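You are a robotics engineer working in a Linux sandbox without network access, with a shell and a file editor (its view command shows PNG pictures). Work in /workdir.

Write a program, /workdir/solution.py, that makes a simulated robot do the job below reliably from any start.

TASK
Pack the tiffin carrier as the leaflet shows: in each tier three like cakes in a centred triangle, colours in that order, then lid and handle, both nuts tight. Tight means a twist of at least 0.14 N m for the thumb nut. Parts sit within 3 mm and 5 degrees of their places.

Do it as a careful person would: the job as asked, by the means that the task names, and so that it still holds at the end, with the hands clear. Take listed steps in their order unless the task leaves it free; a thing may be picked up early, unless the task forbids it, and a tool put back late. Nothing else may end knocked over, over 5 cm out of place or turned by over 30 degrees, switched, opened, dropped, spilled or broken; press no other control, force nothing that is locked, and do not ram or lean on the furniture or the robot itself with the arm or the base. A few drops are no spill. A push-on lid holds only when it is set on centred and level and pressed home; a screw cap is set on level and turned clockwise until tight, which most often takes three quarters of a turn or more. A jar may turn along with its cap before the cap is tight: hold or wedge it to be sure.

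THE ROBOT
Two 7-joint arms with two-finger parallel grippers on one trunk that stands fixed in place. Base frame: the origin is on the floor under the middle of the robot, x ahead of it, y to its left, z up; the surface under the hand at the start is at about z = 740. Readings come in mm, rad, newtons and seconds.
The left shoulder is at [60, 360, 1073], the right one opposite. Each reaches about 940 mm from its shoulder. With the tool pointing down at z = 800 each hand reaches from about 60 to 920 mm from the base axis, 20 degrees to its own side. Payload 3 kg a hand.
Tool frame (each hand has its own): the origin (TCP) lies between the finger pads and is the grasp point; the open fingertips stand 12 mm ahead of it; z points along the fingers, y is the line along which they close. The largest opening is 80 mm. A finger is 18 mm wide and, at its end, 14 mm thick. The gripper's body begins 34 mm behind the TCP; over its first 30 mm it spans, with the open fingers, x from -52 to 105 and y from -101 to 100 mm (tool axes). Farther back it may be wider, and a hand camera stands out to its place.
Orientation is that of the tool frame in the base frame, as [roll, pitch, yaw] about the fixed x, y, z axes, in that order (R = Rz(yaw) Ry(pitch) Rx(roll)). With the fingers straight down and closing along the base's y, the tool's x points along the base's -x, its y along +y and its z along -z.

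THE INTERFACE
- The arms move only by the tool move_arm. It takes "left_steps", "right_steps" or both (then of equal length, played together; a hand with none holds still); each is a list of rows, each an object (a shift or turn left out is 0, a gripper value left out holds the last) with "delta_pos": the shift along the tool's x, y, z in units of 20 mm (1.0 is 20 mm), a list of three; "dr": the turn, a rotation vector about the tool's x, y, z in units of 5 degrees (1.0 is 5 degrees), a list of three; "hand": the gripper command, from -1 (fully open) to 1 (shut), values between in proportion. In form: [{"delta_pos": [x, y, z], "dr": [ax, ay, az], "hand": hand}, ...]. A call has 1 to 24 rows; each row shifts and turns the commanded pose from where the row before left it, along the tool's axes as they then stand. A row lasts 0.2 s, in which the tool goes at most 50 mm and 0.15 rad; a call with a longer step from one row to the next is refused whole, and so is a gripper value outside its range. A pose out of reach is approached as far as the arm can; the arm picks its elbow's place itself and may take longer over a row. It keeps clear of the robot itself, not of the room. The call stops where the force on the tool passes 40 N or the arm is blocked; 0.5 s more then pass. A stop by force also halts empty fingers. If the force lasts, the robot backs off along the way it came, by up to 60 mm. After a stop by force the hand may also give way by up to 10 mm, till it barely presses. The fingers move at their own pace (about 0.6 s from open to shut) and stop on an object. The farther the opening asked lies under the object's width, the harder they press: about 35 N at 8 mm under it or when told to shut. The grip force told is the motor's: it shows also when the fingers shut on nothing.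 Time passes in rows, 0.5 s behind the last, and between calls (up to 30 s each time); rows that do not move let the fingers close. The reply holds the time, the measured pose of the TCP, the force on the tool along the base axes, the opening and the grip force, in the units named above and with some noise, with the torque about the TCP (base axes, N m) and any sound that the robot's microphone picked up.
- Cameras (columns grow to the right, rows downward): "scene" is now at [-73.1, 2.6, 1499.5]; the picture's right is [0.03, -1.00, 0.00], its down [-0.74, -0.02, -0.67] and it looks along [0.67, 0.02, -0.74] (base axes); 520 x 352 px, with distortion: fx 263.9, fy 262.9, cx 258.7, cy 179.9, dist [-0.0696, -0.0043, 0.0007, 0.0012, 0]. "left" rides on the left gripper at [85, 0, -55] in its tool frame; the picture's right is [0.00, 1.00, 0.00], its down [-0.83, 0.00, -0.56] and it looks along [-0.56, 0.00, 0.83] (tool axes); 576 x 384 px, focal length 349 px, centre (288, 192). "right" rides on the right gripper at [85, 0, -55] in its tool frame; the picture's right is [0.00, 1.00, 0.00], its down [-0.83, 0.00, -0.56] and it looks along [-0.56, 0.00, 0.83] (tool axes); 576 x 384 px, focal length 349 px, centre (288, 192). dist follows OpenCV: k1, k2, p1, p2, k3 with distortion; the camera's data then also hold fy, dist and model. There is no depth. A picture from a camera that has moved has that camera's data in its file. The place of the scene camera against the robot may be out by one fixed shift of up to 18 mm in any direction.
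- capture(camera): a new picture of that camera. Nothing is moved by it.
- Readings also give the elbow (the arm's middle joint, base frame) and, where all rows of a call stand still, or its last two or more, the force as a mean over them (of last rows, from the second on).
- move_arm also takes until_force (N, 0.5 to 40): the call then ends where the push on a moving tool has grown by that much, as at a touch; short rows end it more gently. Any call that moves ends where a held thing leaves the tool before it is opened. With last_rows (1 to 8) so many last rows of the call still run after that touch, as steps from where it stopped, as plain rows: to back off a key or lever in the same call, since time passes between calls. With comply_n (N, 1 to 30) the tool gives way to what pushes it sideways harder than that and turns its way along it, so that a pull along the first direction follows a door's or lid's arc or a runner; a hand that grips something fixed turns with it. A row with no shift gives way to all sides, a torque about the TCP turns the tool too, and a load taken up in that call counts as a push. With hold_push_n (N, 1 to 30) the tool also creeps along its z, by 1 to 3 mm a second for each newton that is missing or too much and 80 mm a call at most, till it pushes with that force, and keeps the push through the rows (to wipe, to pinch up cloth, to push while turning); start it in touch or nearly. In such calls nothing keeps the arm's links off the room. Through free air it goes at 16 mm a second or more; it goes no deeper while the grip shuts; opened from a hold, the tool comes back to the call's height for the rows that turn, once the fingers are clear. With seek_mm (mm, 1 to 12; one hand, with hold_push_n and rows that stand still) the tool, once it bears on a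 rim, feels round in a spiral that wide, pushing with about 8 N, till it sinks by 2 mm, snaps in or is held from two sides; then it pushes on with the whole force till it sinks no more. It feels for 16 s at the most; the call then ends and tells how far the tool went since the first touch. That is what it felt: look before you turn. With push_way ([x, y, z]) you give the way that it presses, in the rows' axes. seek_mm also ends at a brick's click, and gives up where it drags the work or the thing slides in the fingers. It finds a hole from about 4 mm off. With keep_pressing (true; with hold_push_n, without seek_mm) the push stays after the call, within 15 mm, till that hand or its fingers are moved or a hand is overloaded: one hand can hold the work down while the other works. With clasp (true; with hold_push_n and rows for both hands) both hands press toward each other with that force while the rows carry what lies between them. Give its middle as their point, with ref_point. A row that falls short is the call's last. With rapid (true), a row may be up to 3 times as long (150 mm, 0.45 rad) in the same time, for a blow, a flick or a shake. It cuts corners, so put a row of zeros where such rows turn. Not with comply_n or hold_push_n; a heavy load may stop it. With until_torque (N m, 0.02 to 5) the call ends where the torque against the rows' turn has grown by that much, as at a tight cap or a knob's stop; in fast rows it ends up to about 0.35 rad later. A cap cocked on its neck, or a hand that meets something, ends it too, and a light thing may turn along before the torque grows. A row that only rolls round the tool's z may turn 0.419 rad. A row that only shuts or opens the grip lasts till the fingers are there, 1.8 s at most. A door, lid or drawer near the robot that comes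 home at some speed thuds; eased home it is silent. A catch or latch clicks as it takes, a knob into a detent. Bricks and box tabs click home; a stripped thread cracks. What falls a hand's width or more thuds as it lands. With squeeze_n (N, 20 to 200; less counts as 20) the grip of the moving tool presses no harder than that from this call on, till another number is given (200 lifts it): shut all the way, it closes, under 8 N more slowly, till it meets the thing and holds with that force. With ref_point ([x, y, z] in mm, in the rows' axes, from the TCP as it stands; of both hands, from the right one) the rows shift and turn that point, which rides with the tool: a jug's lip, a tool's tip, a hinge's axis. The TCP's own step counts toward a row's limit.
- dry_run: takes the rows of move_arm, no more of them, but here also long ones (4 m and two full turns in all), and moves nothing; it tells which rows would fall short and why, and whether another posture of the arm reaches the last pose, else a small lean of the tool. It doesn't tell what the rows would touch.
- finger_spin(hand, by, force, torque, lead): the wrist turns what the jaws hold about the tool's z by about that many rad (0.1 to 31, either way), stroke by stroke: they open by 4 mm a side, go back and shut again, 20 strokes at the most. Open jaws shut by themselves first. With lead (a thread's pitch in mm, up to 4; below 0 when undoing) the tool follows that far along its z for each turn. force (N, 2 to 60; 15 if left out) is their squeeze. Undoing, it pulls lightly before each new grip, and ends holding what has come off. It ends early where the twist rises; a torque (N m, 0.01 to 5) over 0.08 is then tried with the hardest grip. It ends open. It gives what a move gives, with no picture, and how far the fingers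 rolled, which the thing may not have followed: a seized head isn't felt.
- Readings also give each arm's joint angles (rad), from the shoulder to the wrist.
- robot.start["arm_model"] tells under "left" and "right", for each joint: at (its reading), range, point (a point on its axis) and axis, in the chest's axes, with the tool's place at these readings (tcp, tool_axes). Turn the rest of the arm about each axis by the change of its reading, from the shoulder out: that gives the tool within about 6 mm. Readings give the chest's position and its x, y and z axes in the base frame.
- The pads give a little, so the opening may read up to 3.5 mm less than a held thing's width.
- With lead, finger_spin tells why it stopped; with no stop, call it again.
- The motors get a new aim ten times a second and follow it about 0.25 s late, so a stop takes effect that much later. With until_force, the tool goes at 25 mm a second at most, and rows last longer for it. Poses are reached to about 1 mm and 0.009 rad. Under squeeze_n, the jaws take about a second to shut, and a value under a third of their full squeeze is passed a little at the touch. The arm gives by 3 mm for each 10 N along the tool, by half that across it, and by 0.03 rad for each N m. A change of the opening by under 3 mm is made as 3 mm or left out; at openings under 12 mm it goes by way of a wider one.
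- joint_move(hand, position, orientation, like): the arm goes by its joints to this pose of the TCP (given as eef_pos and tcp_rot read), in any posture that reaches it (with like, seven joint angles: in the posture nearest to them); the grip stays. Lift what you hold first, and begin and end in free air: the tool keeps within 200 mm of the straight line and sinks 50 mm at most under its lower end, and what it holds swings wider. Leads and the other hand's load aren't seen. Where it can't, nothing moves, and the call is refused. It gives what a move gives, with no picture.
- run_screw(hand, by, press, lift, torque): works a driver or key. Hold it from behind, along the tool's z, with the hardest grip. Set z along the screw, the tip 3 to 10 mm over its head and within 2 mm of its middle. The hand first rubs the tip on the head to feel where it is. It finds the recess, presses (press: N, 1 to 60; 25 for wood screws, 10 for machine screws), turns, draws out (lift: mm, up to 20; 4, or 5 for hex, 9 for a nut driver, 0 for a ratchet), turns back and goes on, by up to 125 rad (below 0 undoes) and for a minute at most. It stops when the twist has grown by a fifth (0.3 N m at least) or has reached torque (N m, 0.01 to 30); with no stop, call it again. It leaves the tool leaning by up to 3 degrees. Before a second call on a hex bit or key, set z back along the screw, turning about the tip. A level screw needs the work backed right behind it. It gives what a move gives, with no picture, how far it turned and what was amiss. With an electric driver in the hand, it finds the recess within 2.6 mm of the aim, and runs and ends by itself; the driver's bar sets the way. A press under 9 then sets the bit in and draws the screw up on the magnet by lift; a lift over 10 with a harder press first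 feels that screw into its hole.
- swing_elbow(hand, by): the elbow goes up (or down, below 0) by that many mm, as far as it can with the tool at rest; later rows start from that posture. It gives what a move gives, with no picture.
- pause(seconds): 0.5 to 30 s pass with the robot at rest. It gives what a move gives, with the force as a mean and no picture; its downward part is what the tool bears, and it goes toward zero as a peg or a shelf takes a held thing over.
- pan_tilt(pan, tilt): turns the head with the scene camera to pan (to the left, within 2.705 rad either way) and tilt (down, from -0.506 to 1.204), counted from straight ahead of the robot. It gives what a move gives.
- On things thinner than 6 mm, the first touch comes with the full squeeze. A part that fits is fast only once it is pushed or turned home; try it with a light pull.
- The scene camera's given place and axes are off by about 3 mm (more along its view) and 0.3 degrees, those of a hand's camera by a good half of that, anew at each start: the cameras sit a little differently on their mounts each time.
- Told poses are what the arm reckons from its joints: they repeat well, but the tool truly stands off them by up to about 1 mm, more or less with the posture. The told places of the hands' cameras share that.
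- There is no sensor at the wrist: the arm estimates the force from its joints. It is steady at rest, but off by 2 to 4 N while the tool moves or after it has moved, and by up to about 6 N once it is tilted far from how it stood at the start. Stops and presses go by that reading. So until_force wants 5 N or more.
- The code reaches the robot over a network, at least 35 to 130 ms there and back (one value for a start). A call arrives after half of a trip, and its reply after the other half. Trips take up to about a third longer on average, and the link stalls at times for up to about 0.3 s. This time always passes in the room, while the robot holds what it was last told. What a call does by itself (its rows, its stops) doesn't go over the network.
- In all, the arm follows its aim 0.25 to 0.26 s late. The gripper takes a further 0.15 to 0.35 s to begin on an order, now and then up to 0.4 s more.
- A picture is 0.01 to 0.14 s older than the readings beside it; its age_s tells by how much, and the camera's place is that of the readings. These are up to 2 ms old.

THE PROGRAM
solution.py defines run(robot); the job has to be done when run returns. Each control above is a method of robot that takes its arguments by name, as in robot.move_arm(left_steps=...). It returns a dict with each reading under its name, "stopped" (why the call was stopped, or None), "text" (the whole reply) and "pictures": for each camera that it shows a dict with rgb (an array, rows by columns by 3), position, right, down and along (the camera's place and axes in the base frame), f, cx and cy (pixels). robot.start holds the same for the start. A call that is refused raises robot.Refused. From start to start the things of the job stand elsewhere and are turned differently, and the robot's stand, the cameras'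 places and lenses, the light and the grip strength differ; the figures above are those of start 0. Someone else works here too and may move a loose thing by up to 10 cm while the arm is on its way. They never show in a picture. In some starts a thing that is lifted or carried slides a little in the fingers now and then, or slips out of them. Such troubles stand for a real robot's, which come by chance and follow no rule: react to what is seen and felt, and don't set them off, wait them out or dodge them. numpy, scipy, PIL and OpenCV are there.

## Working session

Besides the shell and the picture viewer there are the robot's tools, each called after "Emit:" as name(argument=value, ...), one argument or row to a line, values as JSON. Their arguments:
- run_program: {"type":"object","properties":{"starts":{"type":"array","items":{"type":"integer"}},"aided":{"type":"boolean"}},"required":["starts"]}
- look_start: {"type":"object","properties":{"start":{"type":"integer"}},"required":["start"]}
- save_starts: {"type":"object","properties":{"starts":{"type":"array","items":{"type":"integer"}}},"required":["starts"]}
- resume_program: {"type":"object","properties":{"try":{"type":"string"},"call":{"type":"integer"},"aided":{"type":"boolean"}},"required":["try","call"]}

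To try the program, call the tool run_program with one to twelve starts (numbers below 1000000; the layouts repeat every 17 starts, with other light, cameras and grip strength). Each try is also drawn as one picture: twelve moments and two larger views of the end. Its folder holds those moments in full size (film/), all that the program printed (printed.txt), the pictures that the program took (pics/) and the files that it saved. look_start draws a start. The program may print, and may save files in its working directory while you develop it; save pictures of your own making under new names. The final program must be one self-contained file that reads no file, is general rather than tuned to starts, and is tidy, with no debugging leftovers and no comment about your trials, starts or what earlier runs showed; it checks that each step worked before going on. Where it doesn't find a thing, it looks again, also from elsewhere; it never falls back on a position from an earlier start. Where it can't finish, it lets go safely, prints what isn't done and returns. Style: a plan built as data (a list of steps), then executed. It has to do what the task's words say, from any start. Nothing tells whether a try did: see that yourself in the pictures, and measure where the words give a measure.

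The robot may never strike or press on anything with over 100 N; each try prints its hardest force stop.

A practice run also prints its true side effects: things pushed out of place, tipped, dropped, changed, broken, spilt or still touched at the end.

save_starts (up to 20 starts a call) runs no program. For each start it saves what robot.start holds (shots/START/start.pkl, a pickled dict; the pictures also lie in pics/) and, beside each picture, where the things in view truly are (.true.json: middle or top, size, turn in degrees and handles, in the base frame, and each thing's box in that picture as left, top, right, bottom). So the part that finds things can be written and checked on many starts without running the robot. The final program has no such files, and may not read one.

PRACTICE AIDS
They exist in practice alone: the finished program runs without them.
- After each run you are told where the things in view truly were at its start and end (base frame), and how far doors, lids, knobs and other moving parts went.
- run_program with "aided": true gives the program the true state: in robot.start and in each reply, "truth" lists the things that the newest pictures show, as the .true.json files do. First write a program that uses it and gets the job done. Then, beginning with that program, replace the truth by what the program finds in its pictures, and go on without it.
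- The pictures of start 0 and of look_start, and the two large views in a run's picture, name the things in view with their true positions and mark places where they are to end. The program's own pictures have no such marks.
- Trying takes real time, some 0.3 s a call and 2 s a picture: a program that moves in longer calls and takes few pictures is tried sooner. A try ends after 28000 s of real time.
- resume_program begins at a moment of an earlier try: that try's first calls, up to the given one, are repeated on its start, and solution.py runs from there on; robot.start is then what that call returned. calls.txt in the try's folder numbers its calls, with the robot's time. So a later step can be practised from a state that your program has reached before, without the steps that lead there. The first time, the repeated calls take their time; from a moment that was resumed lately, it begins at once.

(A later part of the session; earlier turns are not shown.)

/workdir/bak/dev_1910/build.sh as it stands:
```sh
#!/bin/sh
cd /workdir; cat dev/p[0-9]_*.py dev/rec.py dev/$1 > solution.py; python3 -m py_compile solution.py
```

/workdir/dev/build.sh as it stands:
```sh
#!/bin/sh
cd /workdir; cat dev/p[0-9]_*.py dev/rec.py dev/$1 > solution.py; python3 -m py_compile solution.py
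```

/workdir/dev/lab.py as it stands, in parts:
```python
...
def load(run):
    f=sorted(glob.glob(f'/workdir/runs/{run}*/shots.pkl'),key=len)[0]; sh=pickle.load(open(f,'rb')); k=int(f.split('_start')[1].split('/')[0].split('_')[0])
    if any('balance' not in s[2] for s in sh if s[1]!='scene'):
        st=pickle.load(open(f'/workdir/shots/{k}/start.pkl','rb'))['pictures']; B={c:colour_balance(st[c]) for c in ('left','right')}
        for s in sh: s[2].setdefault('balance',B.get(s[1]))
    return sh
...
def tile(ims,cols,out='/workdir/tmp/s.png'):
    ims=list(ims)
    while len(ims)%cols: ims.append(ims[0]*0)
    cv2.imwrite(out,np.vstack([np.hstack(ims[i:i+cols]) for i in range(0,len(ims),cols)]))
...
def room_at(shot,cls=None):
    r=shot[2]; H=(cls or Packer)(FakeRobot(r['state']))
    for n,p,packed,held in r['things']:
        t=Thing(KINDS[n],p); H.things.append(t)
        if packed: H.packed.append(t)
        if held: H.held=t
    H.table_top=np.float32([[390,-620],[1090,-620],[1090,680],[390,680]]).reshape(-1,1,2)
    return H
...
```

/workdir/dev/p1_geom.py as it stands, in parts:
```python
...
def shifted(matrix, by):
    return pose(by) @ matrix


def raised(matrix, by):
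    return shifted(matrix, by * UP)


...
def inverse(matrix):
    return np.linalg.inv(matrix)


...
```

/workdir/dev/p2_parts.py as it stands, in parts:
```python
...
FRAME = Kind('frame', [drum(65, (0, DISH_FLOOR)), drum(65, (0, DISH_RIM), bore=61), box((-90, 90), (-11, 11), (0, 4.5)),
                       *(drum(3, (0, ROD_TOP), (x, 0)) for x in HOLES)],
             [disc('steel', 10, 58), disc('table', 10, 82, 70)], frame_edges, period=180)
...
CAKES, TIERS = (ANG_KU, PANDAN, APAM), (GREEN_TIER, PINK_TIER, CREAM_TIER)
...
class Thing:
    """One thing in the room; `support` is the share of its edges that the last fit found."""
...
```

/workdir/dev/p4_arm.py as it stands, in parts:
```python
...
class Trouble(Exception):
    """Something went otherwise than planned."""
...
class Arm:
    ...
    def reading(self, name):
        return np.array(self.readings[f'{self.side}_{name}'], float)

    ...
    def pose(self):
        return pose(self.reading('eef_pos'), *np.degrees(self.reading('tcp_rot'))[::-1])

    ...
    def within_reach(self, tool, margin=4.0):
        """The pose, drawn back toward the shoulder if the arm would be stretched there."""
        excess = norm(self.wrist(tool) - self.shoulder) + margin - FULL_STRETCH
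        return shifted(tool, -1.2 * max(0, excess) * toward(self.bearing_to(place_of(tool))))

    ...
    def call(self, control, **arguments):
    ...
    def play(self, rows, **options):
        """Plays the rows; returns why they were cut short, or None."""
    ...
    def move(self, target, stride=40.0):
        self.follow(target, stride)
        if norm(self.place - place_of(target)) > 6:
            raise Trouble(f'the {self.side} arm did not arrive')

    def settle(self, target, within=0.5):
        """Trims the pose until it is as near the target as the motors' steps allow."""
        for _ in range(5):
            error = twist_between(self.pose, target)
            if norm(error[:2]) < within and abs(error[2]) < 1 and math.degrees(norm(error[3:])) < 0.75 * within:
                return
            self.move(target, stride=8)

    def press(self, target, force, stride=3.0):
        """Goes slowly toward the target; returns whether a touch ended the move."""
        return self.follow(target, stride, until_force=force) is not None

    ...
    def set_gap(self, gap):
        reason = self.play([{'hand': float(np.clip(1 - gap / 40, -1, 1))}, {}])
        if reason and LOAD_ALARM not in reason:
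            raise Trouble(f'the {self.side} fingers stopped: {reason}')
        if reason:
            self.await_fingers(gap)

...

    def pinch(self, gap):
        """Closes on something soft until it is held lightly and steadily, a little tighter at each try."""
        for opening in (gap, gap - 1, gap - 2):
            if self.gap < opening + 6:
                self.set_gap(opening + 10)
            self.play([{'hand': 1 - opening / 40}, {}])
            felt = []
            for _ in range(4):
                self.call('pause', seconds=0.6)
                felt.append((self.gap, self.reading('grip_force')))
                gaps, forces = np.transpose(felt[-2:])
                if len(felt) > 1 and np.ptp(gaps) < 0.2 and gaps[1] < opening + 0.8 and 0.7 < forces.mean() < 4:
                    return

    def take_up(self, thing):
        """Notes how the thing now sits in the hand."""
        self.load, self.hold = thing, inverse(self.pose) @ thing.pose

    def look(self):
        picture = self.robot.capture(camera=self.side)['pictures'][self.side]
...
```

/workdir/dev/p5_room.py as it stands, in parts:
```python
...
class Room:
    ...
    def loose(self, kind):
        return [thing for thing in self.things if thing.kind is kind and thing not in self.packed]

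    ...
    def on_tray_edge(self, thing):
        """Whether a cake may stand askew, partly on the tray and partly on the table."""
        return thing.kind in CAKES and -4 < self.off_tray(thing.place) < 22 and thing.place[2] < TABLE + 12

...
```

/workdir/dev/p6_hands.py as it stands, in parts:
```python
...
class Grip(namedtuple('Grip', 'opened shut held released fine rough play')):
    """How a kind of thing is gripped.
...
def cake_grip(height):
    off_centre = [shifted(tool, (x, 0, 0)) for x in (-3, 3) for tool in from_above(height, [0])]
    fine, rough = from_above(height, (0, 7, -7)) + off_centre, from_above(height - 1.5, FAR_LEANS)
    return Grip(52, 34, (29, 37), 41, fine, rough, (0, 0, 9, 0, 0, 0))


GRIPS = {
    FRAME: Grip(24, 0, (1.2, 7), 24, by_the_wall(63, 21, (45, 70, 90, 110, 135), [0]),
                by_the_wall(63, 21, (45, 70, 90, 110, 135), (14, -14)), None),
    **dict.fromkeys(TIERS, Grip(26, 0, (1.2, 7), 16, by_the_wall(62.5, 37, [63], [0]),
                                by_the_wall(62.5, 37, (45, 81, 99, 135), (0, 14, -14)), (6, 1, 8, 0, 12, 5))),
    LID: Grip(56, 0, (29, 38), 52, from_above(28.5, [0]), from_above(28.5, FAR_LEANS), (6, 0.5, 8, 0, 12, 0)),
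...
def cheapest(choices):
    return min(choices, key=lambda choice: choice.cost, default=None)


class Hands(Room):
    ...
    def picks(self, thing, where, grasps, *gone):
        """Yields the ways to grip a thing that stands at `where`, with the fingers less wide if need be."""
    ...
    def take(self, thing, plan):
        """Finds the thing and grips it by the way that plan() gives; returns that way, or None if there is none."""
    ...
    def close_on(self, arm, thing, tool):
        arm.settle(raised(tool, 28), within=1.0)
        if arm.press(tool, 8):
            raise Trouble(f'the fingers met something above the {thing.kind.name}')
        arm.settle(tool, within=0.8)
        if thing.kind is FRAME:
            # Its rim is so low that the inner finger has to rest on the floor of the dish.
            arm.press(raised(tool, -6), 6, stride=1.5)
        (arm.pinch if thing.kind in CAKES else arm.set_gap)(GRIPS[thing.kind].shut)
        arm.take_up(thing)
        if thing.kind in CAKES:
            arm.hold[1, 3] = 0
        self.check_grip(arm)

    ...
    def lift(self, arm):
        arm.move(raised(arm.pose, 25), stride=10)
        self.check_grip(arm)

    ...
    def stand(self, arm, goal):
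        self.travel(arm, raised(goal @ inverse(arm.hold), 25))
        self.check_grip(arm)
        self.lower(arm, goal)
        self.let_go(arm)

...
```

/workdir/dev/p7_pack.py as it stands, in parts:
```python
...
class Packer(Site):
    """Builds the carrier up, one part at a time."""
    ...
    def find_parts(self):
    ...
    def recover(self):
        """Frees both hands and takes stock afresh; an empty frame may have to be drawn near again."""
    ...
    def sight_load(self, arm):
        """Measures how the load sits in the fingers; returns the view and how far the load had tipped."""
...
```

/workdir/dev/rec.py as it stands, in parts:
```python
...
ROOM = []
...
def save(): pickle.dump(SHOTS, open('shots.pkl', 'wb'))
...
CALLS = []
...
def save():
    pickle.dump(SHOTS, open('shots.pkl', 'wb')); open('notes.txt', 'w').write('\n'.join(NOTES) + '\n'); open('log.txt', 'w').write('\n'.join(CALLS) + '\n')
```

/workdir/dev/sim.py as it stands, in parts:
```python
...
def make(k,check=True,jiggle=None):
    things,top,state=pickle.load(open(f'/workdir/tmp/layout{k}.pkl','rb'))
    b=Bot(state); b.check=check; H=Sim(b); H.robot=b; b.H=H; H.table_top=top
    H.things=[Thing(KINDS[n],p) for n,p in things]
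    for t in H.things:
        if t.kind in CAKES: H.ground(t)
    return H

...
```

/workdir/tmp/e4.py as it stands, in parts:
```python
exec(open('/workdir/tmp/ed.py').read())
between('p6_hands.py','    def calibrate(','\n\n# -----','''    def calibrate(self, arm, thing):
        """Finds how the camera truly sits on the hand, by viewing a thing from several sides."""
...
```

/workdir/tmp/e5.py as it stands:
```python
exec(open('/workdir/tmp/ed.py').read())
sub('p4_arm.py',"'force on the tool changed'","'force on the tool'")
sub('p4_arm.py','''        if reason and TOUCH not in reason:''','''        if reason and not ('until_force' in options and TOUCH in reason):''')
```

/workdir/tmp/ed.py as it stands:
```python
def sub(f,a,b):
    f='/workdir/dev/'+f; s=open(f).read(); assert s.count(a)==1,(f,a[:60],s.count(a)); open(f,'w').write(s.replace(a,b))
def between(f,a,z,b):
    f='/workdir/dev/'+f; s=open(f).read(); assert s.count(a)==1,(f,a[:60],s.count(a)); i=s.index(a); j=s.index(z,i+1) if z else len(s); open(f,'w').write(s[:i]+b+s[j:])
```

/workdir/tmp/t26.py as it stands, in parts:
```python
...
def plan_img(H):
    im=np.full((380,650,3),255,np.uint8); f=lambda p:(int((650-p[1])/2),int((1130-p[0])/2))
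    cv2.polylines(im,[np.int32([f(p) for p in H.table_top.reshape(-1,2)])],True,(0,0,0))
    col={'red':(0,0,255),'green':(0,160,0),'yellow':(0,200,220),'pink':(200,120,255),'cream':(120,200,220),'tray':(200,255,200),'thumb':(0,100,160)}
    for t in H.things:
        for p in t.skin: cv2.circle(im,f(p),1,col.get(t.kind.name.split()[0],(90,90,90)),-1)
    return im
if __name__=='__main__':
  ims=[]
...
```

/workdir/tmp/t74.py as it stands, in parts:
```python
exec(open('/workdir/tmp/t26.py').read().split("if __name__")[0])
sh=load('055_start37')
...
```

```bash
cd /workdir; cat dev/sim.py; cat tmp/sim2.sh; cat > tmp/t82.py <<'E'
exec(open('/workdir/tmp/t26.py').read().split("if __name__")[0])
sh=load(sys.argv[1]); ims=[]
for i in eval(sys.argv[2]):
    H=room_at(sh[i]); H.table_top=make(int(sys.argv[1].split('start')[1])%17).table_top
    im=plan_img(H); cv2.putText(im,str(i),(5,25),0,.8,(0,0,0),2); ims.append(im)
tile(ims,2)
E
python3 tmp/t82.py 059_start71 "[17,28,38,68]"
```

```text
exec(open('/workdir/dev/lab.py').read())
import time
class Bot:
    class Refused(Exception): pass
    def __init__(s,state):
        s.start={'chest position':[0,0,1073],'pictures':{c:{'rgb':np.zeros((8,8,3),np.uint8)} for c in ('left','right')},**state}
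        s.r=dict(s.start); s.r['time']=0; s.H=None; s.worst=(99,''); s.events=[]
        for c,y in (('left',520),('right',-520)): s.set(c,tool_pose((450,y,1110))); s.r[c+'_finger_gap']=80; s.r[c+'_grip_force']=0; s.r[c+'_joint angles']=[0]*7
        s.start=dict(s.r)
    def set(s,c,p): s.r[c+'_eef_pos']=place_of(p); s.r[c+'_tcp_rot']=Rotation.from_matrix(p[:3,:3]).as_euler('xyz')
    def pause(s,seconds): s.r['time']+=seconds+.5; return dict(s.r,stopped=None)
    def move_arm(s,**a):
        c='left' if 'left_steps' in a else 'right'; arm=s.H.arms[c=='right']; p=arm.pose; rows=a[c+'_steps']; assert len(rows)<=24
        cloud=s.H.cloud(arm.load,s.H.target) if s.check else None
        for r in rows:
            if 'hand' in r:
                g=40-40*r['hand']; t=s.H.target
                if t and norm(t.place-arm.place)<80 and g<sum(GRIPS[t.kind].held)/2+.1: s.r[c+'_finger_gap']=sum(GRIPS[t.kind].held)/2; s.r[c+'_grip_force']=2
                else: s.r[c+'_finger_gap']=g; s.r[c+'_grip_force']=0
                s.r['time']+=.5
            if 'dr' in r:
                d=np.array(r['delta_pos'])*20; w=np.radians(np.array(r['dr'])*5); assert norm(d)<50 and norm(w)<.15,(d,w)
                p=p@nudged(np.eye(4),np.r_[d,w])
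                if arm.ease(p)<-4: s.set(c,p); return dict(s.r,stopped='out of reach %.0f at %s turn %.0f'%(arm.ease(p),place_of(p),arm.wrist_turn(p)))
                if s.check:
                    k=s.H.clearance(arm,p,s.r[c+'_finger_gap'],cloud,10)
                    if k<s.worst[0]: s.worst=(round(k,1),s.H.doing,place_of(p))
            s.r['time']+=.3 if 'until_force' in a else .2
        s.r['time']+=.6; s.set(c,p); return dict(s.r,stopped=None)
Arm.look=lambda self:None
Arm.press=lambda self,target,force,stride=3:(self.move(target if target[2,3]>self.place[2]-15.5 and False else target,stride),False)[1]
class Sim(Packer):
    target=None; doing=''
    def locate(s,arm,thing):
        s.target=None; s.look_at(arm,thing.place+10*UP,190+1.2*thing.kind.radius,30*arm.sign,-26); s.target=thing; s.doing=thing.kind.name
    def hover(s,way,thing,view): s.travel(way.arm,raised(way.tool,50)); way.arm.set_gap(way.gap); return True
    def fit_carrier(s,views,fresh=()):
        for t in fresh: t.support,t.seen=1,100
    def sight_load(s,arm): return None,0
    def thread(s,arm,over_seat): arm.move(over_seat(176 if arm.load.kind is NUT else 170 if arm.load.kind is HANDLE else 140),8)
    def sight_nut(s,arm,nut,tool):
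        s.target=nut; s.doing='spin'
        for turn in (STROKE,0): s.travel(arm,raised(tool@pose(yaw=turn),45))
        return 1
    def screw_down(s,arm,nut,grasp,turns): arm.set_gap(36); arm.move(grasp()@pose(yaw=STROKE)); arm.move(grasp())
    def lower(s,arm,goal): arm.move(goal@inverse(arm.hold),8)
    def calibrate(s,arm,thing):
        for aside,lean in ((80,-12),(0,15),(0,-25),(-90,-12),(-175,-12)): s.look_at(arm,thing.place+thing.kind.height/3*UP,270,aside*arm.sign,lean)
        arm.mount=arm.mount+1e-6
    def find_moved(s,view,*i): return []
    def slide_frame(s,d,lanes):
        p=s.one(FRAME).pose.copy(); super().slide_frame(d,lanes); effort(p,d.aim)>1 and s.robot.events.append('SLIDE%s%+d'%(place_of(d.aim)[:2].astype(int),round(wrap(yaw_of(d.aim)-yaw_of(p)))))
    def set_aside(s,thing,*a,**k):
        p=thing.place; super().set_aside(thing,*a,**k); s.robot.events.append('%s%s>%s'%(thing.kind.name.replace(' ','_'),p[:2].astype(int),thing.place[:2].astype(int)))
def make(k,check=True,jiggle=None):
    things,top,state=pickle.load(open(f'/workdir/tmp/layout{k}.pkl','rb'))
    b=Bot(state); b.check=check; H=Sim(b); H.robot=b; b.H=H; H.table_top=top
    H.things=[Thing(KINDS[n],p) for n,p in things]
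    for t in H.things:
        if t.kind in CAKES: H.ground(t)
    return H

def random_layout(seed):
    """Parts drawn from the known layouts, relative to the table, with noise."""
    g=np.random.default_rng(seed); L=[pickle.load(open(f'/workdir/tmp/layout{k}.pkl','rb')) for k in range(17)]
    def origin(l): t=l[1].reshape(-1,2); return vec(t[:,0].min(),(t[:,1].min()+t[:,1].max())/2,0)
    k=int(g.integers(17)); H=make(k,False); o=origin(L[k]); H.things=[t for t in H.things if t.kind in (TRAY,LEAFLET)]
    for kind,count in STOCK.items():
        for n in range(count if kind.edges else 0):
            for attempt in range(500):
                l=L[g.integers(17)]; c=[p for nm,p in l[0] if nm==kind.name or kind in CAKES and 'cake' in nm]; p=c[g.integers(len(c))]
                q=place_of(p)-origin(l)+o+vec(*g.normal(0,15+attempt/5,2),0); q[2]=TABLE
                t=Thing(kind,pose(q,yaw_of(p)+g.normal(0,8))); reach=min(level_distance(q,a.shoulder) for a in H.arms)
                if reach>(882 if kind in (*CAKES,NUT) else 820 if kind in TIERS else 770) or H.inside_table(q)<(0 if kind in CAKES else kind.radius*.6): continue
                foot=cKDTree(t.skin[:,:2])
                if all(foot.query(u.skin[:,:2])[0].min()>(22 if u.kind is not TRAY else 6) for u in H.things if not (u.kind is TRAY and kind in CAKES)): break
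            else: raise Exception('no place')
            H.ground(t); H.things.append(t)
    return H
export OMP_NUM_THREADS=1 OPENBLAS_NUM_THREADS=1; (python3 tmp/t25.py "list($1)[::2]" $2 > tmp/a.txt 2>&1 &  python3 tmp/t25.py "list($1)[1::2]" $2 > tmp/b.txt 2>&1; wait); cat tmp/a.txt tmp/b.txt | sed "s/np.float64//g; s/  */ /g; s/\[ /[/g; s/(99, '')//" | cut -c1-330
```

View /workdir/tmp/s.png

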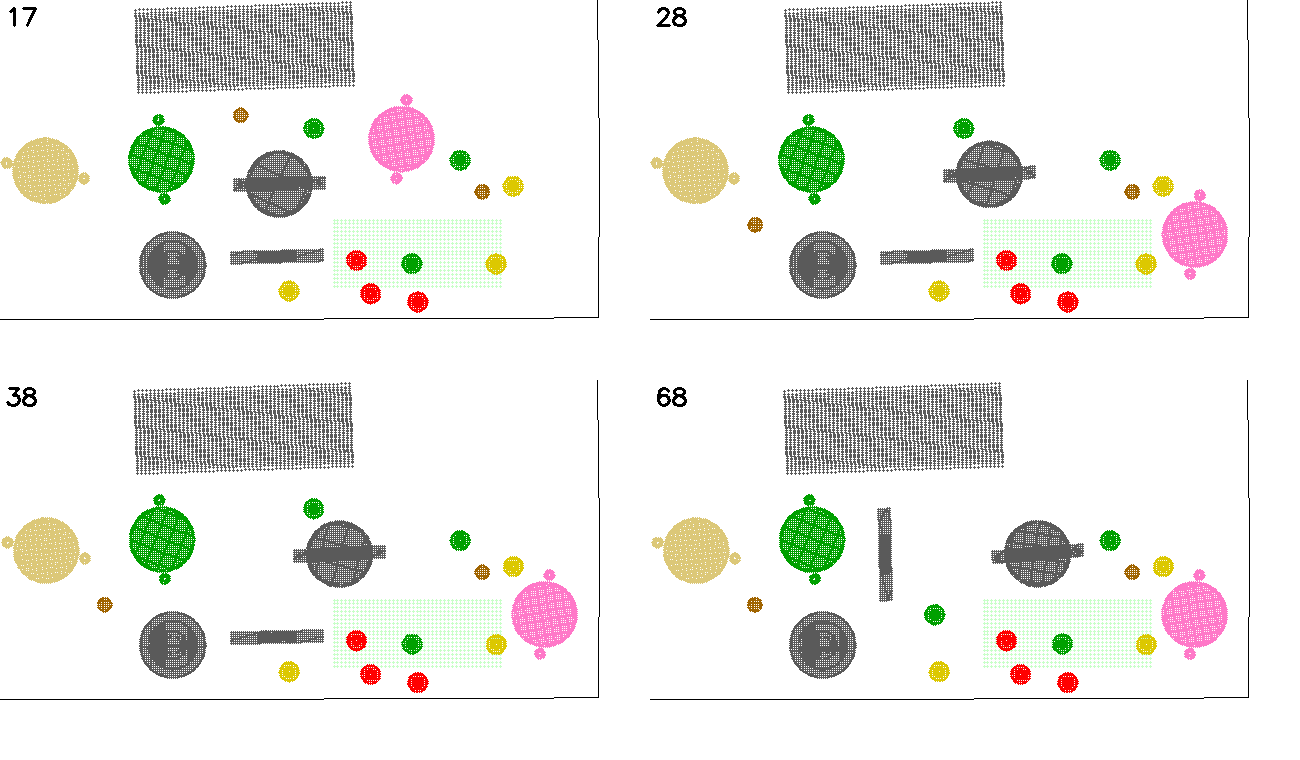

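```bash
cd /workdir; grep -n -B3 -A3 "force on the tool" runs/059_start71/log.txt | cut -c1-330 | head -40; echo; grep -h "until_force.*force on the tool" runs/05[5-9]*/log.txt | grep -v "reached [0-9] N\|grew" | cut -c1-260 | head -20;  grep -h -i "40 N\|passed" runs/05[5-9]*/calls.txt | cut -c1-300 | head
```

```text
44-[20] 148.3 r move_arm n2   -> [ 709.  -402.2  785.3] h -52.4 t 0.4 F [ 1.2  0.9 -1.3] M [-0.16 -0.11 -0.03] gap 2.6 grip 33.8  <right joints allow a turn about the tool's z of: [1.745, -5.061]>
45-[20] 149.3 r move_arm n2   -> [ 709.1 -401.3  784.6] h -51.9 t 0.4 F [ 1.3  0.4 -0.8] M [-0.04  0.05  0.  ] gap 2.6 grip 34.1  <right joints allow a turn about the tool's z of: [1.745, -5.061]>
46-[20] 150.2 r move_arm n2   -> [ 709.4 -401.7  784.9] h -52.0 t 0.5 F [ 0.9  0.8 -0.8] M [-0.1  -0.21 -0.18] gap 2.6 grip 33.7  <right joints allow a turn about the tool's z of: [1.745, -5.061]>
47:[20] 152.5 r move_arm n12  {'until_force': 6} -> [ 710.2 -401.4  776.8] h -51.9 t 0.1 F [ 0.2 -0.6  0.7] M [ 0.05 -0.06  0.04] gap 2.6 grip 33.8 stopped in row 9 (right hand): the force on the tool changed by as much as was asked; the commanded pose now l <right joints allow a turn about the tool's z of: [1.745, -5.061]>
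48-[20] 153.8 r move_arm n2 [16.0]  -> [ 710.2 -401.4  776.8] h -52.0 t 0.1 F [ 0.3 -0.2  0.8] M [-0.06 -0.09  0.01] gap 15.6 grip 0.0  <right joints allow a turn about the tool's z of: [1.745, -5.061]>
49-[20] 155.4 r move_arm n5   -> [ 709.9 -401.6  821.3] h -51.9 t 0.1 F [ 0.6  0.5 -1. ] M [-0.3  -0.06 -0.18] gap 15.6 grip 0.0  <right joints allow a turn about the tool's z of: [1.745, -5.061]>
50-[20] 158.6 r move_arm n12   -> [ 448.  -518.6 1110.4] h -0.1 t 0.1 F [1.  2.  0.5] M [-0.24  0.06 -0.13] gap 15.6 grip 0.1  <right joints allow a turn about the tool's z of: [2.618, -4.189]>
--
54-[21] 169.7 l move_arm n2 [24.0]  -> [702.8 111.9 810.5] h -108.4 t 0.3 F [-0.4  0.1  1.9] M [-0.1  -0.04 -0.2 ] gap 24.2 grip 0.1  <left joints allow a turn about the tool's z of: [2.618, -4.014]>
55-[22] 171.3 l move_arm n4   -> [702.5 110.3 789.4] h -108.4 t 0.2 F [-2.3  0.5  1.5] M [-0.14 -0.11 -0.03] gap 24.2 grip 0.1  <left joints allow a turn about the tool's z of: [2.618, -4.014]>
56-[22] 174.1 l move_arm n11  {'until_force': 8} -> [702.4 110.4 761.3] h -108.4 t 0.3 F [-1.3  0.5  0.9] M [ 0.09 -0.24 -0.11] gap 24.2 grip 0.0  <left joints allow a turn about the tool's z of: [2.618, -4.014]>
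57:[22] 175.5 l move_arm n6  {'until_force': 6} -> [703.2 110.5 760.7] h -108.0 t 0.2 F [-1.5  0.7  2.4] M [ 0.02 -0.15 -0.06] gap 24.1 grip 0.0 stopped in row 4 (left hand): the force on the tool changed by as much as was asked; the commanded pose now li <left joints allow a turn about the tool's z of: [2.618, -4.014]>
58-[22] 177.0 l move_arm n2 [0.0]  -> [703.1 110.3 760.8] h -108.2 t 0.2 F [-1.7 -0.4  1.6] M [-0.09 -0.08 -0.22] gap 4.1 grip 33.8  <left joints allow a turn about the tool's z of: [2.618, -4.014]>
59-[22] 178.0 l move_arm n2   -> [703.1 110.3 760.8] h -108.2 t 0.2 F [-1.7 -0.8  1.3] M [-0.04 -0.14 -0.21] gap 4.2 grip 33.9  <left joints allow a turn about the tool's z of: [2.618, -4.014]>
60-[22] 180.1 l move_arm n4   -> [705.2  92.8 762. ] h -107.9 t 0.3 F [-1.6  2.  -2.2] M [-0.02  0.01 -0.05] gap 4.2 grip 34.1  <left joints allow a turn about the tool's z of: [2.618, -4.014]>
--
85-[26] 231.8 l move_arm n15   -> [680.1 436.4 860.9] h -69.9 t 35.5 F [ 1.   0.3 -1.2] M [0.09 0.2  0.06] gap 24.9 grip 33.9  <left joints allow a turn about the tool's z of: [2.967, -2.967]>
86-[26] 233.4 l move_arm n5   -> [681.1 437.2 782.8] h -70.1 t 35.1 F [-0.4  0.9  0.2] M [ 0.01 -0.01 -0.02] gap 24.9 grip 34.3  <left joints allow a turn about the tool's z of: [2.967, -3.665]>
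87-[26] 234.9 l move_arm n5  {'until_force': 10} -> [681.1 437.4 766. ] h -70.0 t 35.1 F [-0.8  1.2  0.8] M [-0.2  -0.01  0.12] gap 24.9 grip 34.2  <left joints allow a turn about the tool's z of: [3.142, -3.665]>
88:[26] 237.4 l move_arm n12  {'until_force': 6} -> [681.3 436.9 757.8] h -70.4 t 35.3 F [1.2 1.1 1. ] M [-0.12  0.23  0.26] gap 24.9 grip 33.9 stopped in row 10 (left hand): the force on the tool changed by as much as was asked; the commanded pose now l <left joints allow a turn about the tool's z of: [3.142, -3.665]>
89-[26] 238.7 l move_arm n2 [33.0]  -> [681.3 437.  757.8] h -70.4 t 35.3 F [1.2 1.2 1.2] M [-0.12  0.24  0.25] gap 32.9 grip 0.0  <left joints allow a turn about the tool's z of: [3.142, -3.665]>
90-[26] 240.3 l move_arm n5   -> [680.8 437.3 802.9] h -70.4 t 35.3 F [ 1.1  0.4 -0.7] M [0.12 0.26 0.08] gap 32.9 grip 0.0  <left joints allow a turn about the tool's z of: [2.967, -3.665]>
91-[26] 247.4 l move_arm n2   -> [680.9 437.1 808.9] h -70.4 t 35.3 F [ 0.6  0.3 -0.1] M [0.02 0.24 0.05] gap 32.9 grip 0.0  <left joints allow a turn about the tool's z of: [2.967, -3.665]>
--
96-[27] 261.3 r move_arm n3   -> [721.7  -9.9 810.5] h 72.6 t 0.2 F [0.6 0.4 1.7] M [-0.2  -0.04  0.  ] gap 79.5 grip 0.0  <right joints allow a turn about the tool's z of: [2.967, -3.316]>
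97-[27] 263.1 r move_arm n2 [24.0]  -> [721.8 -10.2 810.5] h 72.5 t 0.2 F [0.5 0.4 1.6] M [-0.16 -0.07 -0.06] gap 24.4 grip 0.0  <right joints allow a turn about the tool's z of: [2.967, -3.316]>
98-[28] 264.6 r move_arm n4   -> [721.1 -10.1 789.5] h 73.0 t 0.3 F [1.8 1.2 1.1] M [-0.44  0.01 -0.14] gap 24.4 grip 0.0  <right joints allow a turn about the tool's z of: [2.967, -3.142]>
99:[28] 268.2 r move_arm n11  {'until_force': 8} -> [721.1 -10.6 761.1] h 73.0 t 0.2 F [ 1.3 -1.1  1.1] M [ 0.02  0.1  -0.02] gap 24.4 grip 0.1 stopped in row 11 (right hand): the force on the tool passed its limit at 40 N (the readings are from after th <right joints allow a turn about the tool's z of: [2.967, -3.142]> <stops s
100-[28] 270.5 r move_arm n5   -> [721.5 -10.1 884.4] h 73.1 t 0.3 F [1.6 0.5 1.1] M [-0.18  0.01 -0.21] gap 24.4 grip 0.1  <right joints allow a turn about the tool's z of: [2.967, -3.142]> <stops so far: 1, the hardest at 40 N>
101-[28] 274.6 r move_arm n17   -> [ 448.4 -519.2 1109.9] h -0.4 t 0.3 F [0.4 0.6 0.1] M [-0.21 -0.06 -0.01] gap 24.4 grip 0.0  <right joints allow a turn about the tool's z of: [3.316, -4.189]> <stops so far: 1, the hardest at 40 N>
102-[28] 276.1 l move_arm n2 [80.0]  -> [ 450.4  518.8 1110.3] h 0.2 t 0.1 F [ 0.1 -0.1  0.8] M [ 0.02  0.2  -0.14] gap 80.0 grip 0.1  <left joints allow a turn about the tool's z of: [4.189, -3.316]> <stops so far: 1, the hardest at 40 N>
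--
116-[37] 319.3 r move_arm n2 [24.0]  -> [721.7 -10.7 811.1] h 73.0 t 0.4 F [-0.4  0.2  0.6] M [-0.03 -0.13 -0.13] gap 23.8 grip 0.0  <right joints allow a turn about the tool's z of: [2.967, -3.316]> <stops so far: 1, the hardest at 40 N>
117-[38] 320.8 r move_arm n4   -> [721.3 -10.5 788.6] h 73.0 t 0.2 F [0.8 1.2 1.8] M [-0.29  0.01 -0.21] gap 23.8 grip 0.1  <right joints allow a turn about the tool's z of: [2.967, -3.316]> <stops so far: 1, the hardest at 40 N>
118-[38] 323.5 r move_arm n11  {'until_force': 8} -> [722.  -11.1 761.2] h 72.9 t 0.2 F [-0.2  0.2  3.6] M [-0.14 -0.11 -0.09] gap 23.8 grip 0.1  <right joints allow a turn about the tool's z of: [2.967, -3.142]> <stops so far: 1, the hardest at 40 N>
119:[38] 324.9 r move_arm n6  {'until_force': 6} -> [722.2 -10.2 761. ] h 73.4 t 0.5 F [0.8 0.1 2.5] M [-0.08  0.04 -0.14] gap 23.8 grip 0.3 stopped in row 4 (right hand): the force on the tool changed by as much as was asked; the commanded pose now l <right joints allow a turn about the tool's z of: [2.967, -3.142]> <stops so f
120-[38] 326.3 r move_arm n2 [0.0]  -> [721.1 -10.4 761.1] h 73.1 t 0.5 F [ 0.2 -0.6  2.2] M [-0.18 -0.01 -0.27] gap 4.2 grip 33.9  <right joints allow a turn about the tool's z of: [2.967, -3.142]> <stops so far: 1, the hardest at 40 N>
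121-[38] 327.2 r move_arm n2   -> [721.1 -10.4 761.1] h 73.1 t 0.5 F [ 0.5 -0.8  2. ] M [-0.16  0.04 -0.28] gap 4.2 grip 33.9  <right joints allow a turn about the tool's z of: [2.967, -3.142]> <stops so far: 1, the hardest at 40 N>
122-[38] 328.6 r move_arm n4   -> [724.1 -16.  761.2] h 65.8 t 0.3 F [ 1.7  0.4 -1. ] M [-0.25  0.09  0.03] gap 4.2 grip 34.6  <right joints allow a turn about the tool's z of: [2.967, -3.316]> <stops so far: 1, the hardest at 40 N>
--

[9] 54.2 r move_arm n6  {'until_force': 6} -> [661.7  -2.5 760.1] h -216.2 t 0.1 F [-0.4  1.3  0.6] M [-0.22 -0.17 -0.11] gap 24.2 grip 0.0 stopped in row 5 (right hand): the force on the tool changed by as much as was asked; the commanded pose now l <right jo
[26] 180.8 l move_arm n12  {'until_force': 6} -> [615.4  38.6 785. ] h -85.3 t 0.2 F [ 0.5 -1.7  0.7] M [ 0.16  0.05 -0.03] gap 2.5 grip 37.0 stopped in row 8 (left hand): the force on the tool changed by as much as was asked; the commanded pose now li <left j
[54] 425.6 r move_arm n13  {'until_force': 6} -> [646.1  -9.7 826.9] h -211.3 t 0.0 F [-1.  1.  0.] M [-0.23 -0.07 -0.11] gap 2.5 grip 36.9 stopped in row 9 (right hand): the force on the tool changed by as much as was asked; the commanded pose now l <right jo
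[83] 676.6 l move_arm n12  {'until_force': 6} -> [711.4  96.6 868.8] h -31.1 t 0.1 F [-1.7  0.7  1.3] M [ 0.   -0.24  0.06] gap 2.5 grip 36.0 stopped in row 9 (left hand): the force on the tool changed by as much as was asked; the commanded pose now li <left j
[107] 868.7 l move_arm n12  {'until_force': 6} -> [677.6  42.3 903.2] h -68.7 t 0.1 F [-0.8 -0.2 -0.4] M [ 0.15 -0.12 -0.21] gap 34.7 grip 36.4 stopped in row 8 (left hand): the force on the tool changed by as much as was asked; the commanded pose now li <left
[115] 918.9 l move_arm n13  {'until_force': 6} -> [678.5  44.2 932.9] h -147.4 t 15.0 F [-0.5 -1.5  1.2] M [ 0.24 -0.09 -0.06] gap 74.1 grip 36.8 stopped in row 9 (left hand): the force on the tool changed by as much as was asked; the commanded pose now li <le
[120] 964.2 r move_arm n12  {'until_force': 6} -> [ 759.2 -361.4  757.3] h 40.2 t 13.5 F [ 0.   0.9 -0.1] M [-0.17 -0.04  0.04] gap 25.5 grip 37.0 stopped in row 9 (right hand): the force on the tool changed by as much as was asked; the commanded pose now l <r
[125] 1007.7 r move_arm n9  {'until_force': 6} -> [635.2 111.1 931.2] h -237.2 t 0.8 F [-0.2  2.6  0.4] M [-0.17 -0.05  0.03] gap 25.5 grip 37.0 stopped in row 8 (right hand): the force on the tool changed by as much as was asked; the commanded pose now l <rig
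[133] 1340.7 l move_arm n12  {'until_force': 6} -> [759.3 421.5 757.4] h -39.7 t 23.6 F [-2.5 -1.3  0. ] M [ 0.11 -0.18  0.12] gap 25.5 grip 37.2 stopped in row 9 (left hand): the force on the tool changed by as much as was asked; the commanded pose now li <le
[138] 1386.2 l move_arm n9  {'until_force': 6} -> [719.8 -25.9 933.6] h -58.3 t 0.7 F [-0.5 -0.4 -0.3] M [ 0.07 -0.02 -0.1 ] gap 25.8 grip 37.3 stopped in row 7 (left hand): the force on the tool changed by as much as was asked; the commanded pose now li <left
[23] 137.2 l move_arm n13  {'until_force': 6} -> [706.4  15.6 785.5] h -64.6 t 0.3 F [-0.5 -1.2  2.4] M [ 0.09 -0.34  0.15] gap 2.7 grip 20.8 stopped in row 9 (left hand): the force on the tool changed by as much as was asked; the commanded pose now li <left j
[71] 507.8 r move_arm n12  {'until_force': 6} -> [703.1 -42.1 827.1] h 61.7 t 0.2 F [ 1.7 -0.3 -0.2] M [0.21 0.2  0.05] gap 2.7 grip 21.4 stopped in row 9 (right hand): the force on the tool changed by as much as was asked; the commanded pose now l <right join
[97] 733.9 l move_arm n12  {'until_force': 6} -> [594.6  18.3 869. ] h -118.6 t 0.1 F [-0.3 -0.5  1.9] M [-0.02 -0.14  0.16] gap 2.7 grip 20.9 stopped in row 9 (left hand): the force on the tool changed by as much as was asked; the commanded pose now li <left 
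[124] 990.0 l move_arm n12  {'until_force': 6} -> [650.5 -12.3 902.7] h -71.8 t 0.3 F [ 0.8 -1.   1.4] M [ 0.13 -0.45  0.35] gap 35.0 grip 21.0 stopped in row 9 (left hand): the force on the tool changed by as much as was asked; the commanded pose now li <left
[133] 1054.1 l move_arm n12  {'until_force': 6} -> [650.  -11.  930.5] h -1.5 t 0.4 F [-0.2 -1.1  1.3] M [ 0.07 -0.25  0.26] gap 74.1 grip 21.0 stopped in row 9 (left hand): the force on the tool changed by as much as was asked; the commanded pose now li <left
[140] 1100.1 l move_arm n8  {'until_force': 6} -> [651.1  68.  930.8] h -91.7 t 0.4 F [ 0.4 -0.9  1.9] M [ 0.16 -0.21  0.23] gap 25.8 grip 20.8 stopped in row 8 (left hand): the force on the tool changed by as much as was asked; the commanded pose now li <left
[152] 1426.6 r move_arm n8  {'until_force': 6} -> [643.4 -93.3 932.1] h 87.8 t 1.1 F [1.  0.  0.1] M [0.04 0.06 0.06] gap 25.2 grip 21.5 stopped in row 7 (right hand): the force on the tool changed by as much as was asked; the commanded pose now l <right joint
[23] 146.1 l move_arm n12  {'until_force': 6} -> [699.1 127.5 785.3] h -64.9 t 0.7 F [-0.8 -1.4 -2.1] M [ 0.14 -0.17  0.15] gap 2.4 grip 27.6 stopped in row 8 (left hand): the force on the tool changed by as much as was asked; the commanded pose now li <left j
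[58] 457.4 r move_arm n12  {'until_force': 6} -> [587.1  72.9 827.6] h -244.8 t 0.1 F [-0.8  0.6  1.1] M [-0.16 -0.03  0.01] gap 2.4 grip 26.8 stopped in row 9 (right hand): the force on the tool changed by as much as was asked; the commanded pose now l <right
[84] 689.6 l move_arm n12  {'until_force': 6} -> [589.1 130.4 868.7] h -119.3 t 0.2 F [-1.6 -0.7  0.6] M [-0.04 -0.31  0.22] gap 2.4 grip 27.3 stopped in row 8 (left hand): the force on the tool changed by as much as was asked; the commanded pose now li <left 
```

```bash
cd /workdir; cat tmp/t25.py; nproc; cat > tmp/p1.py <<'E'
exec(open('/workdir/tmp/ed.py').read())
between('p4_arm.py','    def pinch(self, gap):','    def take_up','''    def pinch(self, gap):
        """Closes on something soft until it is held lightly and steadily, a little tighter at each try.

        The jaws press hard if they meet a thing well short of the opening asked. So they come up
        to it with their shortest stroke, of 3 mm, which they make when asked for little over 2.
        """
        for opening in np.arange(gap, gap - 4, -0.8):
            self.set_gap(opening + 9)
            self.set_gap(opening + 2.7)
            self.play([{'hand': 1 - (self.gap - 2.2) / 40}, {}])
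            felt = []
            for _ in range(3):
                self.call('pause', seconds=0.6)
                felt.append((self.gap, self.reading('grip_force')))
            gaps, forces = np.transpose(felt)
            if np.ptp(gaps) < 0.4 and 0.6 < forces.mean() < 4:
                return

''')
sub('p6_hands.py',"Grip(52, 34, (29, 37), 41,","Grip(52, 35.4, (29, 37), 41,")
sub('p6_hands.py','''        arm.settle(raised(tool, 28), within=1.0)
        if arm.press(tool, 8):
            raise Trouble(f'the fingers met something above the {thing.kind.name}')
        arm.settle(tool, within=0.8)
        if thing.kind is FRAME:
            # Its rim is so low that the inner finger has to rest on the floor of the dish.
            arm.press(raised(tool, -6), 6, stride=1.5)
''','''        # The frame's rim is so low that the inner finger has to feel its way down onto the floor of the dish.
        short = 3 if thing.kind is FRAME else 0
        arm.settle(raised(tool, 28), within=1.0)
        if arm.press(raised(tool, short), 8):
            raise Trouble(f'the fingers met something above the {thing.kind.name}')
        arm.settle(raised(tool, short), within=0.8)
        if short:
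            arm.press(raised(tool, -6), 6, stride=1.0)
''')
E
python3 tmp/p1.py
cat > dev/e11.py <<'E'

def run(robot):
    H = Packer(robot); ROOM.append(H)
    H.find_parts()
    try:
        for rep in range(2):
            for thing in [t for kind in CAKES for t in H.loose(kind)]:
                plan = lambda: cheapest(H.picks(thing, thing.pose, GRIPS[thing.kind].grasps))
                if not plan(): continue
                try:
                    n = len(CALLS); way = H.take(thing, plan)
                    if not way: continue
                    arm, home = way.arm, thing.pose.copy()
                    start = [i for i in range(n, len(CALLS)) if 'until_force' in CALLS[i]][-1]
                    seq = [l.split(' gap ')[1].split()[0:3:2] + ['!' * ('left the' in l)] for l in CALLS[start + 1:]]
                    H.lift(arm); arm.move(raised(arm.pose, 60), 25)
                    arm.move(arm.within_reach(shifted(arm.pose, (-40, 0, 0))), 25); arm.call('pause', seconds=8)
                    view, _ = H.sight_load(arm)
                    print(arm.side[0], thing.kind.name[:3], 'edge' * H.on_tray_edge(Thing(thing.kind, home)), ' '.join('%s/%s%s' % tuple(s) for s in seq), 'sag %.1f' % (arm.hold[2, 3] - (inverse(way.tool) @ home)[2, 3]))
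                    H.stand(arm, home)
                except Trouble as t:
                    print('TROUBLE', t); H.recover()
    finally:
        save()
E
sh dev/build.sh e11.py
```

```text
exec(open('/workdir/dev/sim.py').read())
for k in eval(sys.argv[1]):
    H=make(k,len(sys.argv)>2) if k<17 else random_layout(k); H.robot.check=len(sys.argv)>2; t0=time.time(); msg='ok'
    try:
        for step in PLAN[1:]: step.action(H,*step.arguments)
    except Trouble as e: msg='FAIL %s %s'%(e,H.target.place if H.target else '')
    print(k,msg,'%.0fs cpu %.0fs'%(H.robot.r['time'],time.time()-t0),H.robot.worst,' '.join(H.robot.events),flush=True)
    if msg!='ok': pickle.dump([(t.kind.name,t.pose,t in H.packed) for t in H.things],open(f'/workdir/tmp/fail{k}.pkl','wb'))
2
```

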